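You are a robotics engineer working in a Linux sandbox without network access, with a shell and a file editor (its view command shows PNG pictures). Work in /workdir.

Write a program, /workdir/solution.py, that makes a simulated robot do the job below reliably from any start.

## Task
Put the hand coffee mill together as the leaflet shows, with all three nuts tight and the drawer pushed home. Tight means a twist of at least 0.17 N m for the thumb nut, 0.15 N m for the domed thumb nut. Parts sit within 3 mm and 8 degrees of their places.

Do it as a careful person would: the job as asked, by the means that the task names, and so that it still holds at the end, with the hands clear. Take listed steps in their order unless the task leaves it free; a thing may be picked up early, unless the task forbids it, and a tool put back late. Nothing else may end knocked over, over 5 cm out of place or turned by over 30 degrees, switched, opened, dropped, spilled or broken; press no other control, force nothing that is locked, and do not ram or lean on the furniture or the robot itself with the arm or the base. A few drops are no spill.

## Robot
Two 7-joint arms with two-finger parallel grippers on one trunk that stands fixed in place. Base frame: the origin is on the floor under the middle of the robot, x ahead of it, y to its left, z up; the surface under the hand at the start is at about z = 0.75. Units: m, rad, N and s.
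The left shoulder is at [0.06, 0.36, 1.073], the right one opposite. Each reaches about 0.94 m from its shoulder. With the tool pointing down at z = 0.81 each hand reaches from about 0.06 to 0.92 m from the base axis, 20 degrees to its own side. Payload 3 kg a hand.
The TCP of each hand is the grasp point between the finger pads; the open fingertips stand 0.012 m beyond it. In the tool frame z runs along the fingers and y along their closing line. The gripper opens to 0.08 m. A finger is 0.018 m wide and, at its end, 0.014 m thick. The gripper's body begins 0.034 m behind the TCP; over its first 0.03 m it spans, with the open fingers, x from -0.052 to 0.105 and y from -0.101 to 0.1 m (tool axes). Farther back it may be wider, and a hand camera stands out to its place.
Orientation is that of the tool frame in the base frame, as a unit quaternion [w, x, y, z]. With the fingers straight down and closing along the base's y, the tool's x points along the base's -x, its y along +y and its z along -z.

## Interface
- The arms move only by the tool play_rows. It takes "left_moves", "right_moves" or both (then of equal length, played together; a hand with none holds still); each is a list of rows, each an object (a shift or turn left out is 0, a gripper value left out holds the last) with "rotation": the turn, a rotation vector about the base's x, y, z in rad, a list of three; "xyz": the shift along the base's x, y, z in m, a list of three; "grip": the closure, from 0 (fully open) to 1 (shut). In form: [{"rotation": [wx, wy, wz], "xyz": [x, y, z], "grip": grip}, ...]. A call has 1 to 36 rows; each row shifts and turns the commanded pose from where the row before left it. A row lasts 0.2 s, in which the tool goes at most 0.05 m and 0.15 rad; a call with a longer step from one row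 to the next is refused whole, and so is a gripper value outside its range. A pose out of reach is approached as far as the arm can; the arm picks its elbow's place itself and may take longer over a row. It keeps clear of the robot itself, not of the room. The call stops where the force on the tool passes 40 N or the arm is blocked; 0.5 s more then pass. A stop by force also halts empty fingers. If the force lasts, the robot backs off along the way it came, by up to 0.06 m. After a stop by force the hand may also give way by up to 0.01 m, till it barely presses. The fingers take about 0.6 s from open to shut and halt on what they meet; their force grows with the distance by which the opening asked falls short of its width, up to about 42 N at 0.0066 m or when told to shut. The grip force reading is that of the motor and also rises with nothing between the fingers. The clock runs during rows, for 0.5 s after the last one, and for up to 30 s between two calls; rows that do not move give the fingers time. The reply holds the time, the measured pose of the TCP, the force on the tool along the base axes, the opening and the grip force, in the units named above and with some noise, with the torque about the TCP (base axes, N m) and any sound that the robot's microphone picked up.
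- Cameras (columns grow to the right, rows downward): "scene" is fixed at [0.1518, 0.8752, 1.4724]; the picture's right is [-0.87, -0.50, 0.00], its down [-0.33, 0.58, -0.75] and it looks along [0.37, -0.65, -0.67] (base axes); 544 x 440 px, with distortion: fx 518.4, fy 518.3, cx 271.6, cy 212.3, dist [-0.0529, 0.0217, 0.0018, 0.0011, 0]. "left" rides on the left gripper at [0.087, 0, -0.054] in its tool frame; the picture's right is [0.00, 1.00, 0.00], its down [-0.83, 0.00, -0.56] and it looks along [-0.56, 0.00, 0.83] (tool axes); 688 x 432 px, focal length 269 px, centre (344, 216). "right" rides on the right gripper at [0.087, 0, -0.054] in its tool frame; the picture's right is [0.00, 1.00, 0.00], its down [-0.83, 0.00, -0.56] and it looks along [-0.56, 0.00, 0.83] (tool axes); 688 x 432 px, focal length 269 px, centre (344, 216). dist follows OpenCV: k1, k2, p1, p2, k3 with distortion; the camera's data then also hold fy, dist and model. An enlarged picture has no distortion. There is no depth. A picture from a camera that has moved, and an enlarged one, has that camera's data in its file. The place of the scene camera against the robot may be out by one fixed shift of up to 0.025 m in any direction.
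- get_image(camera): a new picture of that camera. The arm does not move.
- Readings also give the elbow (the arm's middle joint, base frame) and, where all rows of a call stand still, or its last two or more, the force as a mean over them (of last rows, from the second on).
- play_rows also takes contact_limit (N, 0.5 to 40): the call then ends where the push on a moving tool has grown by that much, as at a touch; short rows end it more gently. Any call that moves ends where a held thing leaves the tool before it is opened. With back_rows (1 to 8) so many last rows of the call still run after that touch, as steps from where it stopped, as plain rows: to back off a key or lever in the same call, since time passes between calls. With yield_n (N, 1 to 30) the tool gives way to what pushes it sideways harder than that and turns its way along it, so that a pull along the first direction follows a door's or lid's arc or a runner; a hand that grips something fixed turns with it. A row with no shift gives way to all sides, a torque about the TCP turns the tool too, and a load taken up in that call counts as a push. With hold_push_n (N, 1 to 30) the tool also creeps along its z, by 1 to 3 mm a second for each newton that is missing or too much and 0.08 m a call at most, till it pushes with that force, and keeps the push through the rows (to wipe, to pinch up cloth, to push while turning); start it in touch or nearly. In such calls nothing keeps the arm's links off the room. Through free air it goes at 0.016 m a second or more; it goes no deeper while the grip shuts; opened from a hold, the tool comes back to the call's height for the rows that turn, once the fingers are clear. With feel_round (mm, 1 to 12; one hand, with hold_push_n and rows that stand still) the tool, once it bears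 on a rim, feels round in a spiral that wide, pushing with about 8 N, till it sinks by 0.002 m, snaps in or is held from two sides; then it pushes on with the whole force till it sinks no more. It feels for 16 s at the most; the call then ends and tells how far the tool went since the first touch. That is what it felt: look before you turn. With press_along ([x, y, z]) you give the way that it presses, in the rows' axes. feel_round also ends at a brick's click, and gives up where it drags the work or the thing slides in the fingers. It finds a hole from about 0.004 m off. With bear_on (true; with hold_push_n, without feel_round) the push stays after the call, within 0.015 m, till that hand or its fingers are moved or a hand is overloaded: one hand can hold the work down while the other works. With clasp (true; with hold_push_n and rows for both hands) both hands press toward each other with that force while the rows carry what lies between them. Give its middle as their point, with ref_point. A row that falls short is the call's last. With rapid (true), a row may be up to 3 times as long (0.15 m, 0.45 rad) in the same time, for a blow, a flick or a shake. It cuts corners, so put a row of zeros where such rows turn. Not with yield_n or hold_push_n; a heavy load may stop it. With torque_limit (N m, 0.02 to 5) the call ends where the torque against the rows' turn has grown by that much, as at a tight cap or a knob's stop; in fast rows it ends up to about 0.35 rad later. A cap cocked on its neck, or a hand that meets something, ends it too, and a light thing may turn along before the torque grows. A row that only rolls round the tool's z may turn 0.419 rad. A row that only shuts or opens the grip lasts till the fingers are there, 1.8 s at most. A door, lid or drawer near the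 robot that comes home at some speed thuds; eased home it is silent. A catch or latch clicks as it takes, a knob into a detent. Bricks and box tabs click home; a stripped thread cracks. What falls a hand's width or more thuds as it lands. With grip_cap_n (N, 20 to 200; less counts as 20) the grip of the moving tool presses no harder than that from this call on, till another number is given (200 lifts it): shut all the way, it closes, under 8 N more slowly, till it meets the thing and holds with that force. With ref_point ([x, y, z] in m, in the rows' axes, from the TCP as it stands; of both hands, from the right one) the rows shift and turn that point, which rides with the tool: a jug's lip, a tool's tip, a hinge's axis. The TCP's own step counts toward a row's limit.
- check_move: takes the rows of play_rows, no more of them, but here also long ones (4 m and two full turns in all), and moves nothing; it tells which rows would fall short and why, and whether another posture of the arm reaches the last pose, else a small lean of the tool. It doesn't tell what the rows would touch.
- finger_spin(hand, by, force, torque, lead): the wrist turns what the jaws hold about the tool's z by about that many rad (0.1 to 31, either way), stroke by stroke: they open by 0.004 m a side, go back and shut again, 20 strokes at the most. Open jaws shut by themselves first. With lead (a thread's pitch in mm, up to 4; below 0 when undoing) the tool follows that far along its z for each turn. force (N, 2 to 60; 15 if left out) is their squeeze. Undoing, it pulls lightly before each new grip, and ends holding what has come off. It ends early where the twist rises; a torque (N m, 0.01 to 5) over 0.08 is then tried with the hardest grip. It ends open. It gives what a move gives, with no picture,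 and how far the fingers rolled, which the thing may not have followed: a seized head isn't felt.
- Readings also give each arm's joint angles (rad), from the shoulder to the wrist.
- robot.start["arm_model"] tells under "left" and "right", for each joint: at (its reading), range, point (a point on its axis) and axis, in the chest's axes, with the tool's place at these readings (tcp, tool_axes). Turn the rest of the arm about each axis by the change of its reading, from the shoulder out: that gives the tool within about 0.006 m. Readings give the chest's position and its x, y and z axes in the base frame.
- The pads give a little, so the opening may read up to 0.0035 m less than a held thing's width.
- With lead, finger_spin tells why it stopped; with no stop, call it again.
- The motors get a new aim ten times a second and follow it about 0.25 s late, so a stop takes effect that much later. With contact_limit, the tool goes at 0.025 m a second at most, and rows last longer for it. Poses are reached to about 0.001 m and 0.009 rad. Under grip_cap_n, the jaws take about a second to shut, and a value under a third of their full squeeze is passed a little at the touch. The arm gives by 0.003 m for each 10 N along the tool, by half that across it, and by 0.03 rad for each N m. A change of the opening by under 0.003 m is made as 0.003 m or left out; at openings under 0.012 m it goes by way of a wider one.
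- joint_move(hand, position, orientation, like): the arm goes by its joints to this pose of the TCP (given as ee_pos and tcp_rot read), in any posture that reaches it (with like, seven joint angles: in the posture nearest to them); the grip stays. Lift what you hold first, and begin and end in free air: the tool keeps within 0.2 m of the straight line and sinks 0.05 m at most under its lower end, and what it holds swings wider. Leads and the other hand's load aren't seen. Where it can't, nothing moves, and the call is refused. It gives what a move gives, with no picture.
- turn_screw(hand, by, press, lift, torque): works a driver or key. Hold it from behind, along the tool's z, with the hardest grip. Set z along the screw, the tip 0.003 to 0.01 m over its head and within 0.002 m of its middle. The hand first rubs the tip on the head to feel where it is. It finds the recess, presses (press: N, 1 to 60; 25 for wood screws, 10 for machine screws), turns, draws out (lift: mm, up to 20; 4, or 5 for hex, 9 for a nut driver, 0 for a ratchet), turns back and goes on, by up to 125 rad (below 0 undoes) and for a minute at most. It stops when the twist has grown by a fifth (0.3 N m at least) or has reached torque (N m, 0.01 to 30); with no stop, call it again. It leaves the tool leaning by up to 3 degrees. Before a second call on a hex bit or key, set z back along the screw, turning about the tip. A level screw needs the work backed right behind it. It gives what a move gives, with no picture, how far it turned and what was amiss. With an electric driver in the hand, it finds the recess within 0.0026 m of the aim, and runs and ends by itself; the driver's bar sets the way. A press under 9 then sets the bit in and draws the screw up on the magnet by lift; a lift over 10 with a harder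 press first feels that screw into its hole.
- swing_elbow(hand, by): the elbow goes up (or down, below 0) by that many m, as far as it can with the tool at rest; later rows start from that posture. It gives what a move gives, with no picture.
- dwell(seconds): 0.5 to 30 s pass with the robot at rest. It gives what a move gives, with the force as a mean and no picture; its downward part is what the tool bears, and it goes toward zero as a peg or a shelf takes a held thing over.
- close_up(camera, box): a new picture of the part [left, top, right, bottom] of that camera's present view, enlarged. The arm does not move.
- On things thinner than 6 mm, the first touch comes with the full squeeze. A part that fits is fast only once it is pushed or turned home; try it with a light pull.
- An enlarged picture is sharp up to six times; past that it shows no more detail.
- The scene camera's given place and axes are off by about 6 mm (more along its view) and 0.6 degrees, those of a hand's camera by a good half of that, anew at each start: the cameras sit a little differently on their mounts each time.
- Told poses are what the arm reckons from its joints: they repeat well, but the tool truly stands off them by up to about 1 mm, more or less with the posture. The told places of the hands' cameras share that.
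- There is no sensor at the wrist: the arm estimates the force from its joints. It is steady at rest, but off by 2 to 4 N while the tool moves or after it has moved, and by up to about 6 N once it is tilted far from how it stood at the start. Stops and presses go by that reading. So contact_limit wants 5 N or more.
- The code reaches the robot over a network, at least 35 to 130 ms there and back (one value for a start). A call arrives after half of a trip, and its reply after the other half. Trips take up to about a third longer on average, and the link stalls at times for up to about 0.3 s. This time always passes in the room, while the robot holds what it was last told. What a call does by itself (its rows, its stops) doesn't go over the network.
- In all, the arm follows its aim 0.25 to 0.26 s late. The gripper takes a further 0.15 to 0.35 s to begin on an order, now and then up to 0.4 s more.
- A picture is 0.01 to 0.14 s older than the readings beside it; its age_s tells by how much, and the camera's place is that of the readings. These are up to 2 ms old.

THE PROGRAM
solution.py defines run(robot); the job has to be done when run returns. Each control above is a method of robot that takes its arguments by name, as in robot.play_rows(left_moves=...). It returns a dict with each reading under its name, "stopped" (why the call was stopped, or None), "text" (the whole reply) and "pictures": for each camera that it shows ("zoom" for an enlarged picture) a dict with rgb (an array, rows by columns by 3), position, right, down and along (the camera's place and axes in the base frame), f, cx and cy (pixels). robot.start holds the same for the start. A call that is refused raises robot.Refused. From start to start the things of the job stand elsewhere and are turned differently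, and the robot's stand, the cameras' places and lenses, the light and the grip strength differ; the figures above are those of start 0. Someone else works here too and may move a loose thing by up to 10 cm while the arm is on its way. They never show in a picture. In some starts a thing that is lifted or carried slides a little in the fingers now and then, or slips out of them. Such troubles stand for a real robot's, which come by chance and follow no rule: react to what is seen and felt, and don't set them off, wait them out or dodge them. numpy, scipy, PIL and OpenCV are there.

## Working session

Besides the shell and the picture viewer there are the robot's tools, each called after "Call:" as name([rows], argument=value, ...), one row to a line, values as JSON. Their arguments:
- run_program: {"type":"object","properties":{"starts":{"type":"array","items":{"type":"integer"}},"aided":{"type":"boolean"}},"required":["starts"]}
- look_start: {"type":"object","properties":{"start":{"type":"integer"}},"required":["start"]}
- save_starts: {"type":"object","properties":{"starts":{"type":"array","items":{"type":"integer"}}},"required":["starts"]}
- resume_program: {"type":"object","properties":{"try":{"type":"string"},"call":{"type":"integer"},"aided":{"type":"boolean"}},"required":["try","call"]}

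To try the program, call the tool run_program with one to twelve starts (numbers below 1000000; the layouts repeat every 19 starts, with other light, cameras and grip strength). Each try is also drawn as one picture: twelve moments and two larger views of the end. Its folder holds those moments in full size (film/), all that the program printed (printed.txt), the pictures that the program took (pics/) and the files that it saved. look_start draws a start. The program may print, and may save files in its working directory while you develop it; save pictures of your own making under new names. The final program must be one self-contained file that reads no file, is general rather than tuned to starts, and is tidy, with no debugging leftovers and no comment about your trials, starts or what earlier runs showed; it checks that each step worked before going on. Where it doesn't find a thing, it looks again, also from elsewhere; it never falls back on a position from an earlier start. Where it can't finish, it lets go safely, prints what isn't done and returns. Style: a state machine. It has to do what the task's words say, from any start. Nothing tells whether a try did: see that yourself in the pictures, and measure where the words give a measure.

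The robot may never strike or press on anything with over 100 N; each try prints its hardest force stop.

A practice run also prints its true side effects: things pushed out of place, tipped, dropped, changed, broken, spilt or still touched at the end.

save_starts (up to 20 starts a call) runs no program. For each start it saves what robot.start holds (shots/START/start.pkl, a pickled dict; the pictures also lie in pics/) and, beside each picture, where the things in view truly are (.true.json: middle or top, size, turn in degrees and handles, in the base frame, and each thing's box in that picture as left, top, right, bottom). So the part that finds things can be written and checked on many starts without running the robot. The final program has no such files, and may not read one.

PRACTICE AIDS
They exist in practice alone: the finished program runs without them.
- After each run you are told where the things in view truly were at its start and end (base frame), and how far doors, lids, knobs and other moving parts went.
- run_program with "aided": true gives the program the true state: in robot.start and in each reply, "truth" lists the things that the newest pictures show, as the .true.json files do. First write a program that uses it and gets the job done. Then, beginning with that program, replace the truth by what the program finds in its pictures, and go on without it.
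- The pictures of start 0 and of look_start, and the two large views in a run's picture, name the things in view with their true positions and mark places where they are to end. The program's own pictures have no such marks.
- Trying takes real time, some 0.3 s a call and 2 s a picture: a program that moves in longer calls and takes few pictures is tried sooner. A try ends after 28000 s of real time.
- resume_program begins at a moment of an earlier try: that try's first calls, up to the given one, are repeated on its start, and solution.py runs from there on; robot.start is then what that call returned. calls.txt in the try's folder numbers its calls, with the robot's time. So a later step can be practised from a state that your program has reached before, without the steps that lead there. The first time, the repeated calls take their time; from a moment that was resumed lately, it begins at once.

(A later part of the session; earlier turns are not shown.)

```bash
cd /workdir; cat dev/h_job.py dev/z_debug.py dev/build.sh
```

```text
# --------------------------------------------------------------------------- the job

TIGHT = 0.3                 # the twist, in N m, that each nut is brought to
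SETBACKS_A_STEP, MOVES_A_STEP = 10, 16
# Where a part that will not go in is tried next, sideways from where it seems to belong, in mm.
NUDGES = [(0, 0), (0, 0), (0.7, 0), (-0.7, 0), (0, 0.7), (0, -0.7)]


class State(Enum):
    SURVEY = auto()         # find the parts and the obstacles
    PLAN = auto()           # choose what to do next
    FIND = auto()           # look for a part whose place is not known
    GRASP = auto()
    CARRY = auto()
    SEAT = auto()           # put the held part into its place on the mill
    CHECK = auto()          # see that it sits there
    SET_DOWN = auto()       # put the held part on the table
    TIGHTEN = auto()
    PUSH = auto()           # push the drawer home
    RECOVER = auto()        # get free after a setback
    LEAVE = auto()          # take the hands clear and tell what is not done
    END = auto()


class Job:
    """The state machine. Each state is a method that returns the next one, or raises a setback."""

    def __init__(self, robot):
        self.crew = Crew(robot)
        self.bench = self.crew.bench
        self.step = self.bench.case         # the first part of the leaflet that is not done
        self.move = None
        self.ways_out = {}                  # for a hand in a tight place, the pose that frees it
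        self.setbacks, self.moves = Counter(), Counter()
        self.surveyed = False

    def run(self):
        state = State.SURVEY
        while state is not State.END:
            try:
                state = getattr(self, state.name.lower())()
            except Setback as setback:
                print(f"{self.step.name}: {setback}")
                self.setbacks[self.step] += 1
                if isinstance(setback, Dropped):
                    self.lose_hold()
                state = State.RECOVER if self.setbacks[self.step] < SETBACKS_A_STEP + 4 else State.LEAVE

    def lose_hold(self):
        hold, self.crew.hold = self.crew.hold, None
        if hold:
            hold.part.frame, hold.part.known = hold.arm.tool @ inverse(hold.grip), False

    def come_out(self):
        while self.ways_out:
            arm, tool = self.ways_out.popitem()
            arm.go(tool)

    # ---- choosing and finding

    def survey(self):
        self.crew.survey()
        self.surveyed = True
        return State.PLAN

    def missing(self):
        """A part that has to be found before going on."""
        return next((part for part in self.bench.parts
                     if not part.known and (part is self.step or part.frame is not None)), None)

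    def plan(self):
        bench = self.bench
        if all(part.done for part in bench.parts):
            return State.LEAVE
        part = self.step = next(part for part in bench.parts if not part.done)
        if self.setbacks[part] >= SETBACKS_A_STEP or self.moves[part] >= MOVES_A_STEP:
            return State.LEAVE
        if not self.surveyed:
            return State.SURVEY
        if self.missing():
            return State.FIND
        if part.mounted:
            return State.PUSH if part is bench.drawer else State.TIGHTEN
        self.moves[part] += 1
        if part is bench.case:
            self.move = None if self.moves[part] > 5 or bench.workable(part.frame) else bench.relocation()
            part.done = self.move is None
            return State.PLAN if part.done else State.GRASP
        self.move = next(filter(None, bench.moves(part)), None)
        if self.move is None:
            part.known, part.spoilt = False, ()
            raise Setback("no hand can get at it")
        return State.GRASP

    def find(self):
        crew, part = self.crew, self.missing()
        if part is self.bench.case:
            crew.find_case([view for view, in crew.tour([0 * X])])
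            crew.measure_case()
        elif not (part.frame is not None and crew.search_near(part)):
            step = 0.05 * level(2.4 * self.setbacks[self.step])
            if not crew.search(part, [view for view, in crew.tour([step])], TABLE_TOP):
                part.frame = None
                raise Setback(f"the {part.name} is nowhere to be seen")
        return State.PLAN

    # ---- taking and placing

    def grasp(self):
        crew, hold = self.crew, self.move.hold
        arm, part, before = hold.arm, hold.part, hold.part.frame
        crew.call_in(arm)
        part.spoilt += (part.frame @ hold.grip,)
        crew.travel(arm, shifted(part.frame @ hold.grip, Z * HOVER), min(hold.width + TO_TAKE, SPAN))
        lying = lowest(part.shape, part.frame) < TABLE + 3 * MM and tilt_of(part.frame) < 0.1
        part.known = crew.sight(arm, part, LYING if lying else ANYHOW)
        if not part.known or apart(part.frame, before) > 5 * MM:
            part.spoilt = part.spoilt[:-1]
            return State.PLAN
        tool = part.frame @ hold.grip
        self.ways_out[arm] = shifted(tool, Z * HOVER)
        arm.go(shifted(tool, Z * 18 * MM))
        if arm.feel(tool) > 2 * MM:
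            raise Setback(f"the fingers met something on the way down to the {part.name}")
        arm.settle(tool)
        arm.grip(0)
        if not hold.width - 4 * MM < arm.opening < hold.width + 2 * MM:
            arm.grip(min(hold.width + TO_TAKE, SPAN))
            part.known = False
            raise Setback(f"the fingers did not close on the {part.name} as they should")
        crew.hold, part.spoilt = hold._replace(grip=inverse(part.frame) @ arm.tool), ()
        self.ways_out.clear()
        arm.shift(Z * (8 * MM if part is self.bench.case else RISE))
        crew.gauge()
        return State.CARRY

    def carry(self):
        hold, goal = self.crew.hold, self.move.goal
        if not self.move.fitting:
            self.crew.travel(hold.arm, shifted(goal @ hold.grip, Z * 14 * MM))
            return State.SET_DOWN
        if apart(hold.grip, self.move.hold.grip) > 2 * MM or not np.allclose(hold.grip, self.move.hold.grip, atol=0.08):
            goal = self.bench.landing(hold, self.bench.cloud(hold.part), {})[1]
        if goal is None:
            raise Setback(f"the {hold.part.name} has turned in the fingers")
        self.crew.travel(hold.arm, shifted(goal @ hold.grip, self.bench.way(hold.part) * hold.part.gates[0] * MM))
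        return State.SEAT

    def aim(self, gate):
        """The tool pose that puts the held part at its entry, from fresh measures of both."""
        crew, bench = self.crew, self.bench
        arm, part = crew.hold.arm, crew.hold.part
        crew.gauge()
        crew.sight_case(arm)
        over_spindle = part.entry[2, 3] + gate * MM * part.way[2] > 0.13
        if over_spindle:
            crew.sight_square(arm)
        entry = min(bench.entries(part), key=lambda entry: np.linalg.norm(turn_between(part.frame, entry)))
        if part.reversible and part.frame[2, 2] < 0 or np.linalg.norm(turn_between(part.frame, entry)) > 0.85:
            raise Setback(f"the {part.name} has turned in the fingers")
        if over_spindle:
            entry[:2, 3] = bench.spindle.frame[:2, 3]
        return entry @ crew.hold.grip

    def seat(self):
        crew = self.crew
        arm, part = crew.hold.arm, crew.hold.part
        way = self.bench.way(part)
        self.ways_out[arm] = arm.tool
        for gate, end in zip(part.gates, (*part.gates[1:], -1.0 * part.way[2])):
            for nudge in NUDGES:
                tool = self.aim(gate)
                if apart(arm.tool, shifted(tool, way * gate * MM)) > 3 * MM:
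                    arm.go(shifted(tool, way * gate * MM))
                    tool = self.aim(gate)
                sideways = np.array([nudge[0] * tool[:3, 1], nudge[1] * np.cross(way, tool[:3, 1])]).sum(0)
                tool = shifted(tool, sideways * MM)
                arm.settle(shifted(tool, way * gate * MM))
                if arm.feel(shifted(tool, way * end * MM)) < (2 - min(end, 0)) * MM:
                    break
                arm.go(shifted(tool, way * gate * MM))
            else:
                raise Setback(f"the {part.name} will not go in")
        part.frame, part.mounted = arm.tool @ inverse(crew.hold.grip), True
        width, crew.hold = crew.hold.width, None
        self.ways_out.clear()
        arm.grip(width + TO_LET_GO)
        arm.shift(Z * RISE)
        arm.shift(way * max(part.gates[0] * MM - RISE, RISE))
        return State.CHECK

    def place_of(self, arm, part, leeway):
        """A mounted part's pose in the case's axes, from fresh measures of both; None if it is not to be seen."""
        self.crew.sight_case(arm)
        return inverse(self.bench.case.frame) @ part.frame if self.crew.sight(arm, part, leeway) else None

    def check(self):
        arm, part = self.move.hold.arm, self.step
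        place = self.place_of(arm, part, (0.001, 0.001, 0.002, 0.03, 0.03, 0.04))
        if place is None or apart(place, part.entry) > 3 * MM or tilt_of(place) > 0.12:
            part.mounted, part.known = False, place is not None
            raise Setback(f"the {part.name} does not sit in its place")
        part.done = not part.rest_of_way
        return State.PLAN

    def set_down(self):
        crew = self.crew
        arm, part = crew.hold.arm, crew.hold.part
        seen = crew.sight(arm, part, ANYHOW)
        grip = inverse(part.frame) @ arm.tool
        if seen and np.linalg.norm(turn_between(part.frame, self.move.goal)) < 0.25:
            arm.settle(shifted(self.move.goal @ grip, Z * 10 * MM))
        arm.feel(shifted(arm.tool, Z * (TABLE - 1 * MM - lowest(part.shape, arm.tool @ inverse(grip)))))
        part.frame, width, crew.hold = arm.tool @ inverse(grip), crew.hold.width, None
        arm.grip(min(width + TO_LET_GO, SPAN))
        arm.shift(Z * HOVER)
        part.known = tilt_of(part.frame) < 0.3
        if part.known:
            part.frame = upright(part.frame)
            part.known = crew.sight(arm, part, LYING)
        return State.PLAN

    # ---- screwing and pushing

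    def over_nut(self, nut, heading):
        """The tool pose that grips a nut on its thread, and how far the nut has yet to go down."""
        crew, bench = self.crew, self.bench
        crew.sight_case(bench.left)
        axis = carry(bench.case.frame, nut.entry[:3, 3])
        nut.frame = pose((*axis[:2], nut.frame[2, 3]))
        if not crew.sight(bench.left, nut, ON_AXIS):
            nut.mounted = nut.known = False
            raise Setback(f"the {nut.name} is not on its thread")
        return bench.screw_tool(nut, nut.frame[:3, 3], heading), nut.frame[2, 3] - axis[2] + nut.rest_of_way * MM

    def run_down(self, nut, heading, sweep):
        """Screws a nut down in quick strokes, and tightens it in careful ones."""
        arm, width = self.bench.left, nut.pinches[0].width * MM
        tool, gap = self.over_nut(nut, heading)
        arm.go(shifted(tool, Z * 14 * MM))
        if arm.feel(tool) > 2 * MM:
            raise Setback(f"the fingers met something on the way down to the {nut.name}")
        stroke, advance = arm.stroke_rows(sweep, width, SCREW_OPENING), PITCH * sweep / (2 * math.pi)
        for _ in range(12):
            count = min(36 // len(stroke), int((gap - 1.3 * MM) / advance))
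            if count < 1:
                break
            arm.settle(tool)
            arm.play(stroke * count)
            tool, gap = self.over_nut(nut, heading)
        stops = 0
        for number in range(45):
            arm.settle(tool)
            stops = stops + 1 if arm.twist(sweep, TIGHT) else 0
            arm.go(tool)
            if stops == 2 or number % 5 == 4:
                tool, gap = self.over_nut(nut, heading)
            if stops == 2 and gap < 2 * MM:
                return
            if stops == 2 or gap > (nut.rest_of_way - 2) * MM:
                break
        raise Setback(f"the {nut.name} does not go home")

    def turn_crank(self, heading, sweep):
        """Turns the crank, by its tight nut, to the side where the leaflet shows it."""
        bench, arm = self.bench, self.bench.left
        for _ in range(12):
            ahead = wrap(yaw_of(bench.crank.frame) - yaw_of(bench.case.frame) - 3.06) + 3.06
            if ahead < 0.06:
                return
            angle = min(ahead, sweep)
            arm.settle(self.over_nut(bench.dome, heading)[0])
            arm.play(arm.stroke_rows(angle, bench.dome.pinches[0].width * MM, SCREW_OPENING))
            bench.crank.frame = bench.crank.frame @ pose(yaw=-angle)
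            if angle == ahead:
                self.crew.sight(arm, bench.crank, (0.0005, 0.0005, 0.001, 0.01, 0.01, 0.15), (10 * MM,))

    def tighten(self):
        crew, bench, nut = self.crew, self.bench, self.step
        left, right = bench.arms
        if nut is bench.dome:
            brake = bench.brake(bench.cloud(nut, bench.crank), yaw_of(bench.crank.frame))
            if brake is None:
                raise Setback("there is no room to stop the crank")
            stop, side, heading, sweep = brake
            crew.park(left)
            crew.travel(right, stop @ pose(-Z * STAND_OFF), 0)
            self.ways_out[right] = right.tool
            right.go(stop)
        else:
            heading, sweep = bench.window(nut, bench.cloud(nut))
            if sweep < 0.3:
                raise Setback("there is no room to turn it")
            crew.call_in(left)
        crew.travel(left, shifted(bench.screw_tool(nut, nut.frame[:3, 3], heading), Z * HOVER), SCREW_OPENING)
        self.ways_out[left] = left.tool
        self.run_down(nut, heading, sweep)
        nut.done = True
        if nut is bench.dome:
            bench.crank.frame = pose(bench.crank.frame[:3, 3], yaw=side + 0.3)
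            right.go(self.ways_out.pop(right))
            crew.sight(left, bench.crank, (0.0005, 0.0005, 0.001, 0.01, 0.01, 0.15), (14 * MM,))
            self.turn_crank(heading, sweep)
        self.come_out()
        return State.PLAN

    def push(self):
        crew, bench, drawer = self.crew, self.bench, self.bench.drawer
        home = drawer.entry[1, 3] + drawer.rest_of_way * MM
        pusher = bench.pusher(bench.cloud(drawer))
        if pusher is None:
            raise Setback("there is no room to push it")
        arm, way = pusher[0], bench.way(drawer)
        crew.call_in(arm)
        grip = inverse(bench.case.frame) @ pusher[1]
        crew.travel(arm, shifted(bench.case.frame @ grip, way * (drawer.rest_of_way + 12) * MM), 0)
        self.ways_out[arm] = arm.tool
        for beyond in (1, 3, 6, None):
            place = self.place_of(arm, drawer, (0.003, 0.003, 0.002, 0.02, 0.02, 0.02))
            if place is not None and place[1, 3] > home - 1 * MM:
                drawer.done = True
                self.come_out()
                return State.PLAN
            if beyond:
                tool = bench.case.frame @ grip
                arm.feel(shifted(tool, -way * beyond * MM), 20)
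                arm.go(shifted(tool, way * 25 * MM))
                drawer.frame = bench.case.frame @ shifted(drawer.entry, Y * drawer.rest_of_way * MM)
        raise Setback("the drawer does not go home")

    # ---- getting free

    def recover(self):
        crew, bench = self.crew, self.bench
        if crew.hold and crew.hold.arm.opening < 0.4 * crew.hold.width:
            self.lose_hold()
        self.come_out()
        hold = crew.hold
        if hold is None:
            return State.PLAN
        cloud = np.vstack([bench.cloud(hold.part), bench.case.cloud[:0 if hold.part is bench.case else None]])
        here = hold.part.middle(hold.arm.tool @ inverse(hold.grip))
        spots = [here[:2], *bench.free_spots(here, cloud)]
        for goal, _ in bench.set_downs(hold, spots, cloud, heading_of(hold.arm.tool)):
            self.move = Move(hold, goal, False)
            return State.CARRY
        self.move = Move(hold, hold.arm.tool @ inverse(hold.grip), False)
        return State.SET_DOWN

    def leave(self):
        hold, self.crew.hold = self.crew.hold, None
        for arm in self.bench.arms:
            with suppress(Setback):
                if hold and hold.arm is arm:
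                    arm.feel(shifted(arm.tool, Z * (TABLE + 15 * MM - arm.tool[2, 3])))
                    arm.grip(min(arm.opening + TO_TAKE, SPAN))
                self.crew.park(arm)
        undone = [part.name for part in self.bench.parts if not part.done]
        print(f"Not done: {', '.join(undone)}." if undone else "The mill is put together.")
        return State.END


def run(robot):
    Job(robot).run()


# ---- development only
import pickle, time, traceback, sys
_LOG=open('log.txt','w',buffering=1); _N=[0]; _T=[0.0]; _C=[0]; _J=[None]; _TAG=['']
def log(*a): print('%6.1f c%d'%(_T[0],_C[0]),*a,file=_LOG)
def fmt(T): return '[%.1f %.1f %.1f] y%.1f t%.1f'%(*(T[:3,3]/MM),math.degrees(yaw_of(T)),math.degrees(tilt_of(T)))
def _draw(placed,tag):
    ims={}
    for view,shape,rel in placed:
        if id(view) not in ims: ims[id(view)]=(255*(view.rgb[:,:,::-1]/255.)**0.7).astype(np.uint8).copy()
        im=ims[id(view)]; t=Trace(view,shape,rel,0.6*MM)
        if len(t.points):
            m=t.likeness(np.zeros(len(t.points)),0.2*MM)[0].max(1)
            for (u,v),k in zip(t.pixels,m): cv2.circle(im,(int(u*16),int(v*16)),12,(0,255,0) if k>0.4 else (0,0,255),-1,cv2.LINE_AA,4)
    for k,im in enumerate(ims.values()): cv2.imwrite('d%03d_%s%d.jpg'%(_N[0],tag,k),im,[1,80])
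    _N[0]+=1
def _name(shape):
    j=_J[0]; return next((p.name.split()[0] for p in j.bench.parts if p.shape is shape),'square')
_locate=locate
def locate(shapes,views,guess,leeway,reach):
    f,m=_locate(shapes,views,guess,leeway,reach); who=sys._getframe(1).f_code.co_name
    if who not in('spot','<listcomp>','sight_square'):
        b=_J[0].bench; n=_name(shapes[0]); rel=inverse(b.case.frame)@f
        log('   fit d%03d'%_N[0],who,n,'met %.2f'%m,'d',((f[:3,3]-guess[:3,3])/MM).round(1),np.degrees(turn_between(guess,f)).round(1),fmt(f) if n=='case' or np.linalg.norm(rel[:2,3])>.2 else 'rel '+fmt(rel))
        _draw(laid(shapes,views,f),n)
    elif who=='sight_square': _J[0]._sq=(views,shapes); _J[0]._sqm=getattr(_J[0],'_sqm',[])[-3:]+[round(m,2)]
    return f,m
def _after(cls,name,fn):
    old=getattr(cls,name)
    def new(self,*a,**k):
        r=old(self,*a,**k); fn(self,r,*a,**k); return r
    setattr(cls,name,new)
def _sq(c,r,arm):
    f=c.bench.spindle.frame@pose(Z*SQUARE*MM); log('   square d%03d'%_N[0],_J[0]._sqm,fmt(inverse(c.bench.case.frame)@f)); _draw(laid(_J[0]._sq[1],_J[0]._sq[0],f),'square')
_after(Crew,'sight_square',_sq)
def _spot(c,r,part,views,white,*a):
    log('   spot',part.name,' | '.join('%.2f %s'%(s,fmt(f)) for s,f in r[:3]),'tint',[np.round(t,2).tolist() for t in [v.tint(part.shape,r[0][1],white) for v in views] if t is not None][:2] if r else '')
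_after(Crew,'spot',_spot)
def _cal(c,r,arm,views,*a):
    P=laid([c.bench.case.shape],views,c.bench.case.frame)
    log('   calib',arm.side,(arm.mount[:3,3]/MM).round(2),turn_between(np.eye(4),arm.mount).round(4),'met %.2f'%support(P),fmt(c.bench.case.frame))
_after(Crew,'calibrate',_cal)
def _ori(c,r,views):
    f=c.bench.case.frame; F=[f@pose(yaw=k*math.pi/2) for k in range(4)]
    log('   orient',fmt(f),'tops',[round(support(laid([c.bench.case.shape],views,g)),2) for g in F[:2]],'fronts',[round((matches(laid([c.opening],views,g))-.3).sum()) for g in F])
_after(Crew,'orient_case',_ori)
_after(Arm,'feel',lambda a,r,t,*x:log('   feel short %.1f'%(r/MM),'F',a.reading[a.side+'_ft_force'],'side',((a.tool[:3,3]-t[:3,3])/MM).round(1)))
_after(Arm,'grip',lambda a,r,o:log('   grip %.1f'%(a.opening/MM)))
_call=Arm.call
def _tour(c,r,steps):
    if len(steps)>1: pickle.dump(([[dict(rgb=cv2.imencode('.png',v.rgb)[1],told=v.told,f=v.f,centre=v.centre) for v in g] for g in r],_J[0]._start.get('truth')),open('tour.pk','wb'))
_after(Crew,'tour',_tour)
def call(self,name,**k):
    _C[0]+=1; t0=_T[0]
    try: r=getattr(self.robot,name)(**k)
    except self.robot.Refused as e: log('   REFUSED',name,e); raise Setback(f'{name} was refused: {e}')
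    _T[0]=r.get('t',_T[0])
    if r.get('stopped') or name in('joint_move','swing_elbow','finger_spin'): log('   call',name,'%.1fs'%(_T[0]-t0),r.get('stopped'),r.get('fingers rolled',''),'q',np.round(r.get(self.side+'_joint angles',[]),2).tolist())
    if f'{self.side}_ee_pos' in r: self.reading=r
    if 'left the tool' in (r.get('stopped') or ''): raise Dropped('the part slipped out of the fingers')
    return r
Arm.call=call
def _wrap(name):
    old=getattr(Job,name)
    def new(self):
        t0=time.process_time(); m=self.move
        log(name.upper(),self.step.name)
        _save(self,name)
        try: r=old(self)
        except Setback as e: log('  SETBACK',e); raise
        if name=='plan' and r is State.GRASP:
            m=self.move; t=m.hold.part.frame@m.hold.grip; g=m.goal@m.hold.grip
            log('  move',m.hold.arm.side,m.hold.part.name,'at',fmt(m.hold.part.frame),'h%.1f>%.1f lean %.2f>%.2f'%(heading_of(t),heading_of(g),math.atan2(t[2,0],-t[2,2]),math.atan2(g[2,0],-g[2,2])),'fit' if m.fitting else 'to '+fmt(m.goal),'cpu %.1f'%(time.process_time()-t0))
        return r
    setattr(Job,name,new)
def _save(j,name):
    if name=='plan':
        b=j.bench
        pickle.dump(dict(fixed=b.fixed,parts=[(p.frame,p.known,p.mounted,p.done,p.spoilt) for p in b.parts],arms=[(a.mount,a.calibrated,{k:v for k,v in a.reading.items() if k not in('pictures','truth')}) for a in b.arms],start=None),open('st%03d.pk'%_C[0],'wb'))
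for _s in State:
    if _s is not State.END: _wrap(_s.name.lower())
def run(robot):
    j=_J[0]=Job(robot); j._start=robot.start; pickle.dump(robot.start,open('start.pk','wb'))
    try: j.run()
    except Exception: log(traceback.format_exc()); print(traceback.format_exc()[-600:])
    log('END cpu %.0f'%time.process_time())
#!/bin/sh
cd /workdir/dev && cat a_geom.py b_fit.py e_find.py c_parts.py d_arm.py f_plan.py g_crew.py h_job.py $1 > ../solution.py && python3 -m py_compile ../solution.py && rm -rf ../__pycache__
```

```bash
cd /workdir; cat dev/b_fit.py dev/e_find.py
```

```text
# --------------------------------------------------------------------------- pictures and fitting

class View:
    """A picture, the place of its camera, and the things known to stand in front of it."""

    def __init__(self, picture, mount=None):
        self.rgb = picture["rgb"]
        self.f = picture["f"]
        self.centre = np.array([picture["cx"], picture["cy"]]) - 0.5
        axes = np.array([picture["right"], picture["down"], picture["along"]]).T
        self.told = pose(picture["position"], Rotation.from_matrix(axes).as_matrix())
        self.camera = self.told if mount is None else self.told @ mount
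        self.screens = []
        self._reduced = {}

    def reduced(self, n):
        """The picture, its dark parts lifted, halved n times."""
        if n not in self._reduced:
            image = np.sqrt(self.rgb.astype(np.float32) / 255)
            if n:
                image = cv2.resize(image, None, fx=0.5 ** n, fy=0.5 ** n, interpolation=cv2.INTER_AREA)
            self._reduced[n] = cv2.GaussianBlur(image, (0, 0), 0.7)
        return self._reduced[n]

    def pixels(self, seen):
        """Where points that are given in the camera's axes lie in the picture."""
        return self.centre + self.f * seen[..., :2] / np.maximum(seen[..., 2:], 1e-3)

    def project(self, points):
        return self.pixels(carry(inverse(self.camera), points))

    def inside(self, pixels, margin=3):
        size = np.array(self.rgb.shape[1::-1])
        return ((pixels > margin) & (pixels < size - 1 - margin)).all(-1)

    def shows(self, points, own=None):
        """Which of these points lie in the picture and behind none of its screens but their own."""
        shown = self.inside(self.project(points))
        for shape, frame in self.screens:
            if shape is not own:
                back = inverse(frame)
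                shown[shown] = ~shape.hides(carry(back, points[shown]), carry(back, self.camera[:3, 3]))
        return shown

    @cached_property
    def unmasked(self):
        """Where the picture is not covered by the hand, which is its first screen."""
        mask = np.ones(self.rgb.shape[:2], np.uint8)
        shape, frame = self.screens[0]
        for box in shape.boxes:
            corners = carry(inverse(self.camera) @ frame, list(product(*box.T)))
            cv2.fillConvexPoly(mask, cv2.convexHull(self.pixels(corners).clip(-9999, 9999).astype(np.int32)), 0)
        return cv2.erode(mask, np.ones((15, 15)))

    @property
    def white(self):
        """The colour of the brighter part of the picture, to measure tints against."""
        colours = self.rgb[self.unmasked > 0][::7].astype(float)
        return np.median(colours[colours.sum(1) > np.percentile(colours.sum(1), 60)], 0)

    def tint(self, shape, frame, white):
        """The logarithms of red and of blue over green on a shape; None if too little of it shows."""
        points = shape.cloud[::len(shape.cloud) // 200 + 1]
        points = carry(frame, points[~shape.hides(points, carry(inverse(frame), self.camera[:3, 3]))])
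        points = points[self.shows(points, shape)]
        if len(points) < 10:
            return None
        red, green, blue = np.log((255 * np.median(self.sample(self.project(points)), 0) ** 2 + 3) / white)
        return np.array([red - green, blue - green])

    def sample(self, pixels, n=0):
        grid = ((pixels + 0.5) * 0.5 ** n - 0.5).astype(np.float32)
        flat = grid.reshape(len(grid), -1, 2)
        values = cv2.remap(self.reduced(n), flat, None, cv2.INTER_LINEAR, borderMode=cv2.BORDER_REPLICATE)
        return values.reshape(grid.shape[:-1] + (3,))


class Trace:
    """A shape's edge points in one view, and the picture's edges that run near each of them."""

    FAINT = 0.005

    def __init__(self, view, shape, relative, reach):
        self.view = view
        points, tangents = shape.edges(inverse(relative)[:3, 3])
        ways = view.pixels(carry(relative, points + tangents * 0.1 * MM)) - view.pixels(carry(relative, points))
        size = view.f * MM / np.maximum(carry(relative, points)[:, 2], 1e-3)
        keep = view.shows(carry(view.camera @ relative, points), shape)
        keep &= np.linalg.norm(ways, axis=1) > 0.03 * size
        self.points, self.size, ways = points[keep], size[keep] / MM, unit(ways[keep])
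        self.normals = ways[:, ::-1] * [1, -1]
        self.pixels = view.pixels(carry(relative, self.points))
        self.offsets, self.weights, self.grain = np.zeros((0, 1)), np.zeros((0, 1)), 1
        if len(self.points):
            self._search(ways, reach * np.median(self.size))

    def _search(self, ways, reach):
        n = int(np.clip(math.ceil(math.log2(max(reach, 1) / 12)), 0, 3))
        self.grain = 2 ** n
        span = int(reach / self.grain) + 4
        across = np.arange(-span, span + 1)[None, :, None, None] * self.normals[:, None, None]
        along = np.arange(-2, 3)[None, None, :, None] * ways[:, None, None]
        strip = self.view.sample(self.pixels[:, None, None] + (across + along) * self.grain, n).mean(2)
        slope = np.linalg.norm(strip[:, 2:] - strip[:, :-2], axis=2) / 2
        left, mid, right = slope[:, :-2], slope[:, 1:-1], slope[:, 2:]
        peaks = np.where((mid > left) & (mid >= right), mid, 0)
        fine = 0.5 * (left - right) / np.minimum(left - 2 * mid + right, -1e-9)
        best = np.argsort(-peaks, axis=1)[:, :4]
        peaks = np.take_along_axis(peaks, best, 1)
        self.offsets = (best - span + 2 + np.take_along_axis(np.clip(fine, -1, 1), best, 1)) * self.grain
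        self.weights = peaks ** 2 / (peaks ** 2 + (2 * self.FAINT) ** 2) * np.sqrt(peaks / (peaks[:, :1] + 1e-9))

    def moved(self, relative):
        return ((self.view.pixels(carry(relative, self.points)) - self.pixels) * self.normals).sum(1)

    def likeness(self, moved, width):
        """For each point and each edge near it, how well they agree; and the width used, in pixels."""
        width = np.hypot(width * self.size, 0.6 * self.grain)[:, None]
        return self.weights * np.exp(-0.5 * ((self.offsets - moved[:, None]) / width) ** 2), width[:, 0]


def adjust(place, start, leeway, reach):
    """Finds the numbers that lay shapes best onto the edges in their views.

    place(numbers) lists (view, shape, the shape's pose in the camera's axes); leeway tells how far each
    number is expected to stray from its start. Returns the numbers and the share of edges that were met.
    """
    start, leeway = np.array(start, float), np.array(leeway, float)
    free = np.flatnonzero(leeway)
    numbers, fine = start.copy(), 0.12 * MM
    stages = [reach * 0.4 ** k for k in range(8) if reach * 0.4 ** k > 1.1 * MM] + [0.8 * MM, 0.5 * MM]
    for stage in stages:
        traces = [Trace(view, shape, relative, stage) for view, shape, relative in place(numbers)]
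        slopes = []
        for i in free:
            tried = place(numbers + 1e-5 * (np.arange(len(numbers)) == i))
            slopes.append(np.concatenate([t.moved(r) for t, (_, _, r) in zip(traces, tried)]) / 1e-5)
        slopes = np.array(slopes).reshape(len(free), -1).T
        ends = np.cumsum([len(t.points) for t in traces])[:-1]
        step, pull = np.zeros(len(free)), 20 / leeway[free] ** 2
        for width in np.geomspace(0.5 * stage, max(0.2 * stage, fine), 6):
            aims, trust = [], []
            for trace, moved in zip(traces, np.split(slopes @ step, ends)):
                likeness, pixels = trace.likeness(moved, width)
                total = likeness.sum(1)
                aims.append((likeness * trace.offsets).sum(1) / np.maximum(total, 1e-9))
                trust.append(total / (total + 0.15) / pixels ** 2)
            aims, trust = np.concatenate(aims), np.concatenate(trust)
            step = np.linalg.solve(slopes.T @ (slopes * trust[:, None]) + np.diag(pull),
                                   slopes.T @ (trust * aims) - pull * (numbers - start)[free])
        numbers[free] += step
    return numbers, support(place(numbers))


def matches(placed, width=0.2 * MM):
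    """For each edge point that should be in sight, how well its picture bears it out, from 0 to 1."""
    traces = [Trace(view, shape, relative, 3 * width) for view, shape, relative in placed]
    return np.concatenate([t.likeness(np.zeros(len(t.points)), width)[0].max(1) for t in traces])


def support(placed):
    met = matches(placed)
    return met.sum() / max(len(met), 20)


def laid(shapes, views, frame):
    return [(view, shape, inverse(view.camera) @ frame) for view in views for shape in shapes]


def locate(shapes, views, guess, leeway, reach):
    """The pose near a guess that some shapes share, and the share of their edges that the views show there.

    The leeway lists how far the guess may be out along and about the base's axes.
    """
    step, met = adjust(lambda step: laid(shapes, views, nudged(guess, step)), np.zeros(6), leeway, reach)
    return nudged(guess, step), met


# --------------------------------------------------------------------------- searching pictures

CELL = 2 * MM               # the grain of a bird's-eye map
TILE = 24                   # cells that share one template
WAYS = 8                    # edge directions that are told apart


class Rest:
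    """One way in which a shape can lie on a level surface, and how it then looks from each side."""

    def __init__(self, shape, up, symmetry):
        self.shape, self.up = shape, up
        tipped = Rotation.align_vectors([Z], [up])[0].as_matrix()
        cloud = shape.cloud @ tipped.T
        low, high = cloud.min(0), cloud.max(0)
        self.frame = pose(-np.array([*(low + high)[:2] / 2, low[2]]), tipped)
        self.radius = np.linalg.norm(carry(self.frame, shape.cloud)[:, :2], axis=1).max()
        period = 2 * math.pi / (symmetry if abs(up[2]) > 0.99 else 1)
        count = math.ceil(period * self.radius / (3.5 * CELL))
        self.yaws = np.arange(count) * period / count
        self.height = np.median(carry(self.frame, shape.points)[:, 2])
        self._looks = {}

    def look(self, slant, side):
        """Some of the edge points, with their directions, as seen at this slant from this side."""
        key = (min(round(slant / 0.25), 4), round(side / (math.pi / 8)) % 16)
        if key not in self._looks:
            eye = turn(Z * key[1] * math.pi / 8) @ turn(Y * max(0.25 * key[0], 0.05)) @ Z * 0.45
            points, tangents = self.shape.edges(carry(inverse(self.frame), eye))
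            some = np.linspace(0, len(points) - 1, 56).astype(int)
            self._looks[key] = carry(self.frame, points[some]), tangents[some] @ self.frame[:3, :3].T
        return self._looks[key]


def stable_ups(shape, symmetry):
    """The directions, in the shape's axes, that point up when it lies at rest; its own z comes first."""
    faces, middle = ConvexHull(shape.cloud).equations, shape.cloud.mean(0)
    heights = -(faces[:, :3] @ middle + faces[:, 3])
    spins = [turn(Z * k * 2 * math.pi / symmetry) for k in range(symmetry)]
    ups = [Z]
    for i in np.argsort(heights):
        up = -faces[i, :3]
        new = max((spin @ up) @ other for spin in spins for other in ups) < math.cos(0.3)
        if new and (faces[:, :3] @ (middle - up * heights[i]) + faces[:, 3]).max() < 0.02 * MM:
            ups.append(up)
    return ups


def edge_map(view, height, corner, size):
    """A bird's-eye map of the plane at a height that tells, for each direction, where edges run that way."""
    xs, ys = (corner[i] + CELL * np.arange(size[i]) for i in (0, 1))
    pixels = view.project(np.stack([*np.meshgrid(xs, ys, indexing="ij"), np.full(size, height)], -1))
    image = view.sample(pixels, int(np.clip(math.log2(CELL * view.f / (view.camera[2, 3] - height)), 0, 3)))
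    dx, dy = (cv2.Sobel(image, -1, *order, scale=1 / 8) for order in ((0, 1), (1, 0)))
    xx, xy, yy = (dx * dx).sum(2), (dx * dy).sum(2), (dy * dy).sum(2)
    shown = view.inside(pixels) & (cv2.remap(view.unmasked, pixels.astype(np.float32), None, cv2.INTER_NEAREST) > 0)
    strength = shown * (xx + yy) / (xx + yy + 0.012 ** 2)
    layers = []
    for angle in np.arange(WAYS) * math.pi / WAYS:
        c, s = math.cos(angle), math.sin(angle)
        share = (s * s * xx - 2 * s * c * xy + c * c * yy) / (xx + yy + 1e-12)
        layer = (strength * share ** 5).astype(np.float32)
        layers.append((layer + 2 * cv2.dilate(layer, np.ones((3, 3)))) / 3)
    return (100 * (layers - 0.8 * np.mean(layers, 0))).astype(np.int8)


def scan(view, rest, surface, area, most=8):
    """The likeliest poses, with their scores, of a shape that lies in this way within an area (low, high)."""
    height, eye = surface + rest.height, view.camera[:3, 3]
    pad = int(rest.radius / CELL) + 50
    tiles = np.ceil((area[1] - area[0]) / (TILE * CELL)).astype(int)
    corner = area[0] - pad * CELL
    edges = edge_map(view, height, corner, tuple(tiles * TILE + 2 * pad))
    windows = np.lib.stride_tricks.sliding_window_view(edges, (TILE, TILE), (1, 2))
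    spins = np.array([turn(Z * yaw) for yaw in rest.yaws])
    found = []
    for tile in np.ndindex(*tiles):
        middle = np.array([*area[0] + (np.array(tile) + 0.5) * TILE * CELL, surface])
        if not view.inside(view.project(middle + Z * rest.height), -20):
            continue
        sight = eye - middle
        slant, side = math.acos(unit(sight)[2]), math.atan2(sight[1], sight[0])
        looks = np.array([rest.look(slant, side - yaw) for yaw in rest.yaws]) @ spins.transpose(0, 2, 1)[:, None]
        rays = np.stack([looks[:, 0], looks[:, 0] + looks[:, 1] * MM]) - sight
        spots = eye[:2] + rays[..., :2] * (height - eye[2]) / rays[..., 2:]
        run = spots[1] - spots[0]
        way = np.round(np.arctan2(run[..., 1], run[..., 0]) * WAYS / math.pi).astype(int) % WAYS
        cells = np.clip(np.round((spots[0] - corner) / CELL - TILE / 2), 0, np.array(windows.shape[1:3]) - 1).astype(int)
        scores = windows[way, cells[..., 0], cells[..., 1]].sum(1, dtype=np.int16)
        k, *cell = np.unravel_index(scores.argmax(), scores.shape)
        place = middle + np.array([*(np.array(cell) - TILE / 2) * CELL, 0])
        found.append((scores.max() / (100 * way.shape[1]), pose(place, spins[k]) @ rest.frame, place))
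    best = []
    for entry in sorted(found, key=lambda entry: -entry[0]):
        if len(best) < most and all(np.linalg.norm(entry[2] - other[2]) > 10 * MM for other in best):
            best.append(entry)
    return [entry[:2] for entry in best]


def relief(views):
    """Points on whatever stands above the table, from pictures taken a little apart at one height."""
    def local_mean(values):
        return cv2.blur(values, (5, 5))

    first = views[0]
    images = [view.reduced(0) / cv2.GaussianBlur(view.reduced(0) + 0.02, (0, 0), 5) for view in views]
    images = [image * view.unmasked[..., None] for view, image in zip(views, images)]
    power = local_mean(((images[0] - local_mean(images[0])) ** 2).sum(2)) + 1e-3
    lens = np.array([[first.f, 0, first.centre[0]], [0, first.f, first.centre[1]], [0, 0, 1]])
    rays, eye = first.camera[:3, :3] @ np.linalg.inv(lens), first.camera[:3, 3]
    drops = 1 / np.arange(1 / (eye[2] - TABLE + 0.03), 1 / (eye[2] - TABLE - 0.28), 0.035)
    costs = np.zeros((len(drops), *power.shape), np.uint8)
    for layer, drop in zip(costs, drops):
        cost = 0
        for view, image in zip(views[1:], images[1:]):
            warp = lens @ view.camera[:3, :3].T @ (rays - np.outer(eye - view.camera[:3, 3], rays[2]) / drop)
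            moved = cv2.warpPerspective(image, warp, power.shape[::-1], flags=cv2.WARP_INVERSE_MAP | cv2.INTER_LINEAR)
            cost = cost + local_mean(cv2.transform((moved - images[0]) ** 2, np.ones((1, 3))))
        layer[:] = np.minimum(60 * cost / power, 255)
    best, least = costs.argmin(0), costs.min(0)
    for near in range(-4, 5):
        np.put_along_axis(costs, np.clip(best + near, 0, len(drops) - 1)[None], 255, 0)
    sure = (costs.min(0) > 2.0 * least + 6) & (least < 60) & (first.unmasked > 0)
    best = cv2.filterSpeckles(np.where(sure, best, -9).astype(np.int16), -9, 50, 1)[0]
    rows, columns = np.nonzero(best >= 0)
    pixels = np.stack([columns, rows, np.ones(len(rows))], 1)
    nearness, flat = 1 / drops[best[rows, columns]], 1 / (eye[2] - TABLE)
    bias = np.zeros(3)
    for band in (0.1, 0.06, 0.04, 0.03):
        table = np.abs(nearness - flat - pixels @ bias) < band
        bias = np.linalg.lstsq(pixels[table], nearness[table] - flat, rcond=None)[0]
    ways = pixels @ rays.T
    points = eye - ways / (ways[:, 2] * (nearness - pixels @ bias))[:, None]
    return points[points[:, 2] > TABLE + 0.011]


def skyline(points):
    """A cloud over the tops and down the sides of whatever the points lie on."""
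    gap, low, size = 6 * MM, np.array([0.1, -0.7]), (170, 280)
    cells = np.round((points[:, :2] - low) / gap).astype(int)
    within = ((cells >= 0) & (cells < size)).all(1)
    tops, counts = np.zeros(size, np.float32), np.zeros(size)
    np.maximum.at(tops, tuple(cells[within].T), points[within, 2] - TABLE)
    np.add.at(counts, tuple(cells[within].T), 1)
    tops = cv2.morphologyEx(tops * (counts > 5), cv2.MORPH_CLOSE, np.ones((7, 7)))
    count, islands = cv2.connectedComponents(cv2.dilate((tops > 0).astype(np.uint8), np.ones((3, 3))))
    tops[np.bincount(islands[tops > 0], minlength=count)[islands] < 12] = 0
    summits = (tops > 0.07) & (tops > cv2.dilate(tops, np.ones((11, 11))) - 0.015)
    tops[summits] += 0.035              # a clear top, such as a bottle's neck, does not show in the pictures
    feet, cloud = cv2.erode(tops, np.ones((3, 3))), []
    for under in np.arange(0, 0.34, 2 * gap):
        cells = np.argwhere((tops > 0) & (tops - under >= feet))
        cloud.append(np.column_stack([low + gap * cells, TABLE + tops[tuple(cells.T)] - under]))
    return np.vstack(cloud)
```

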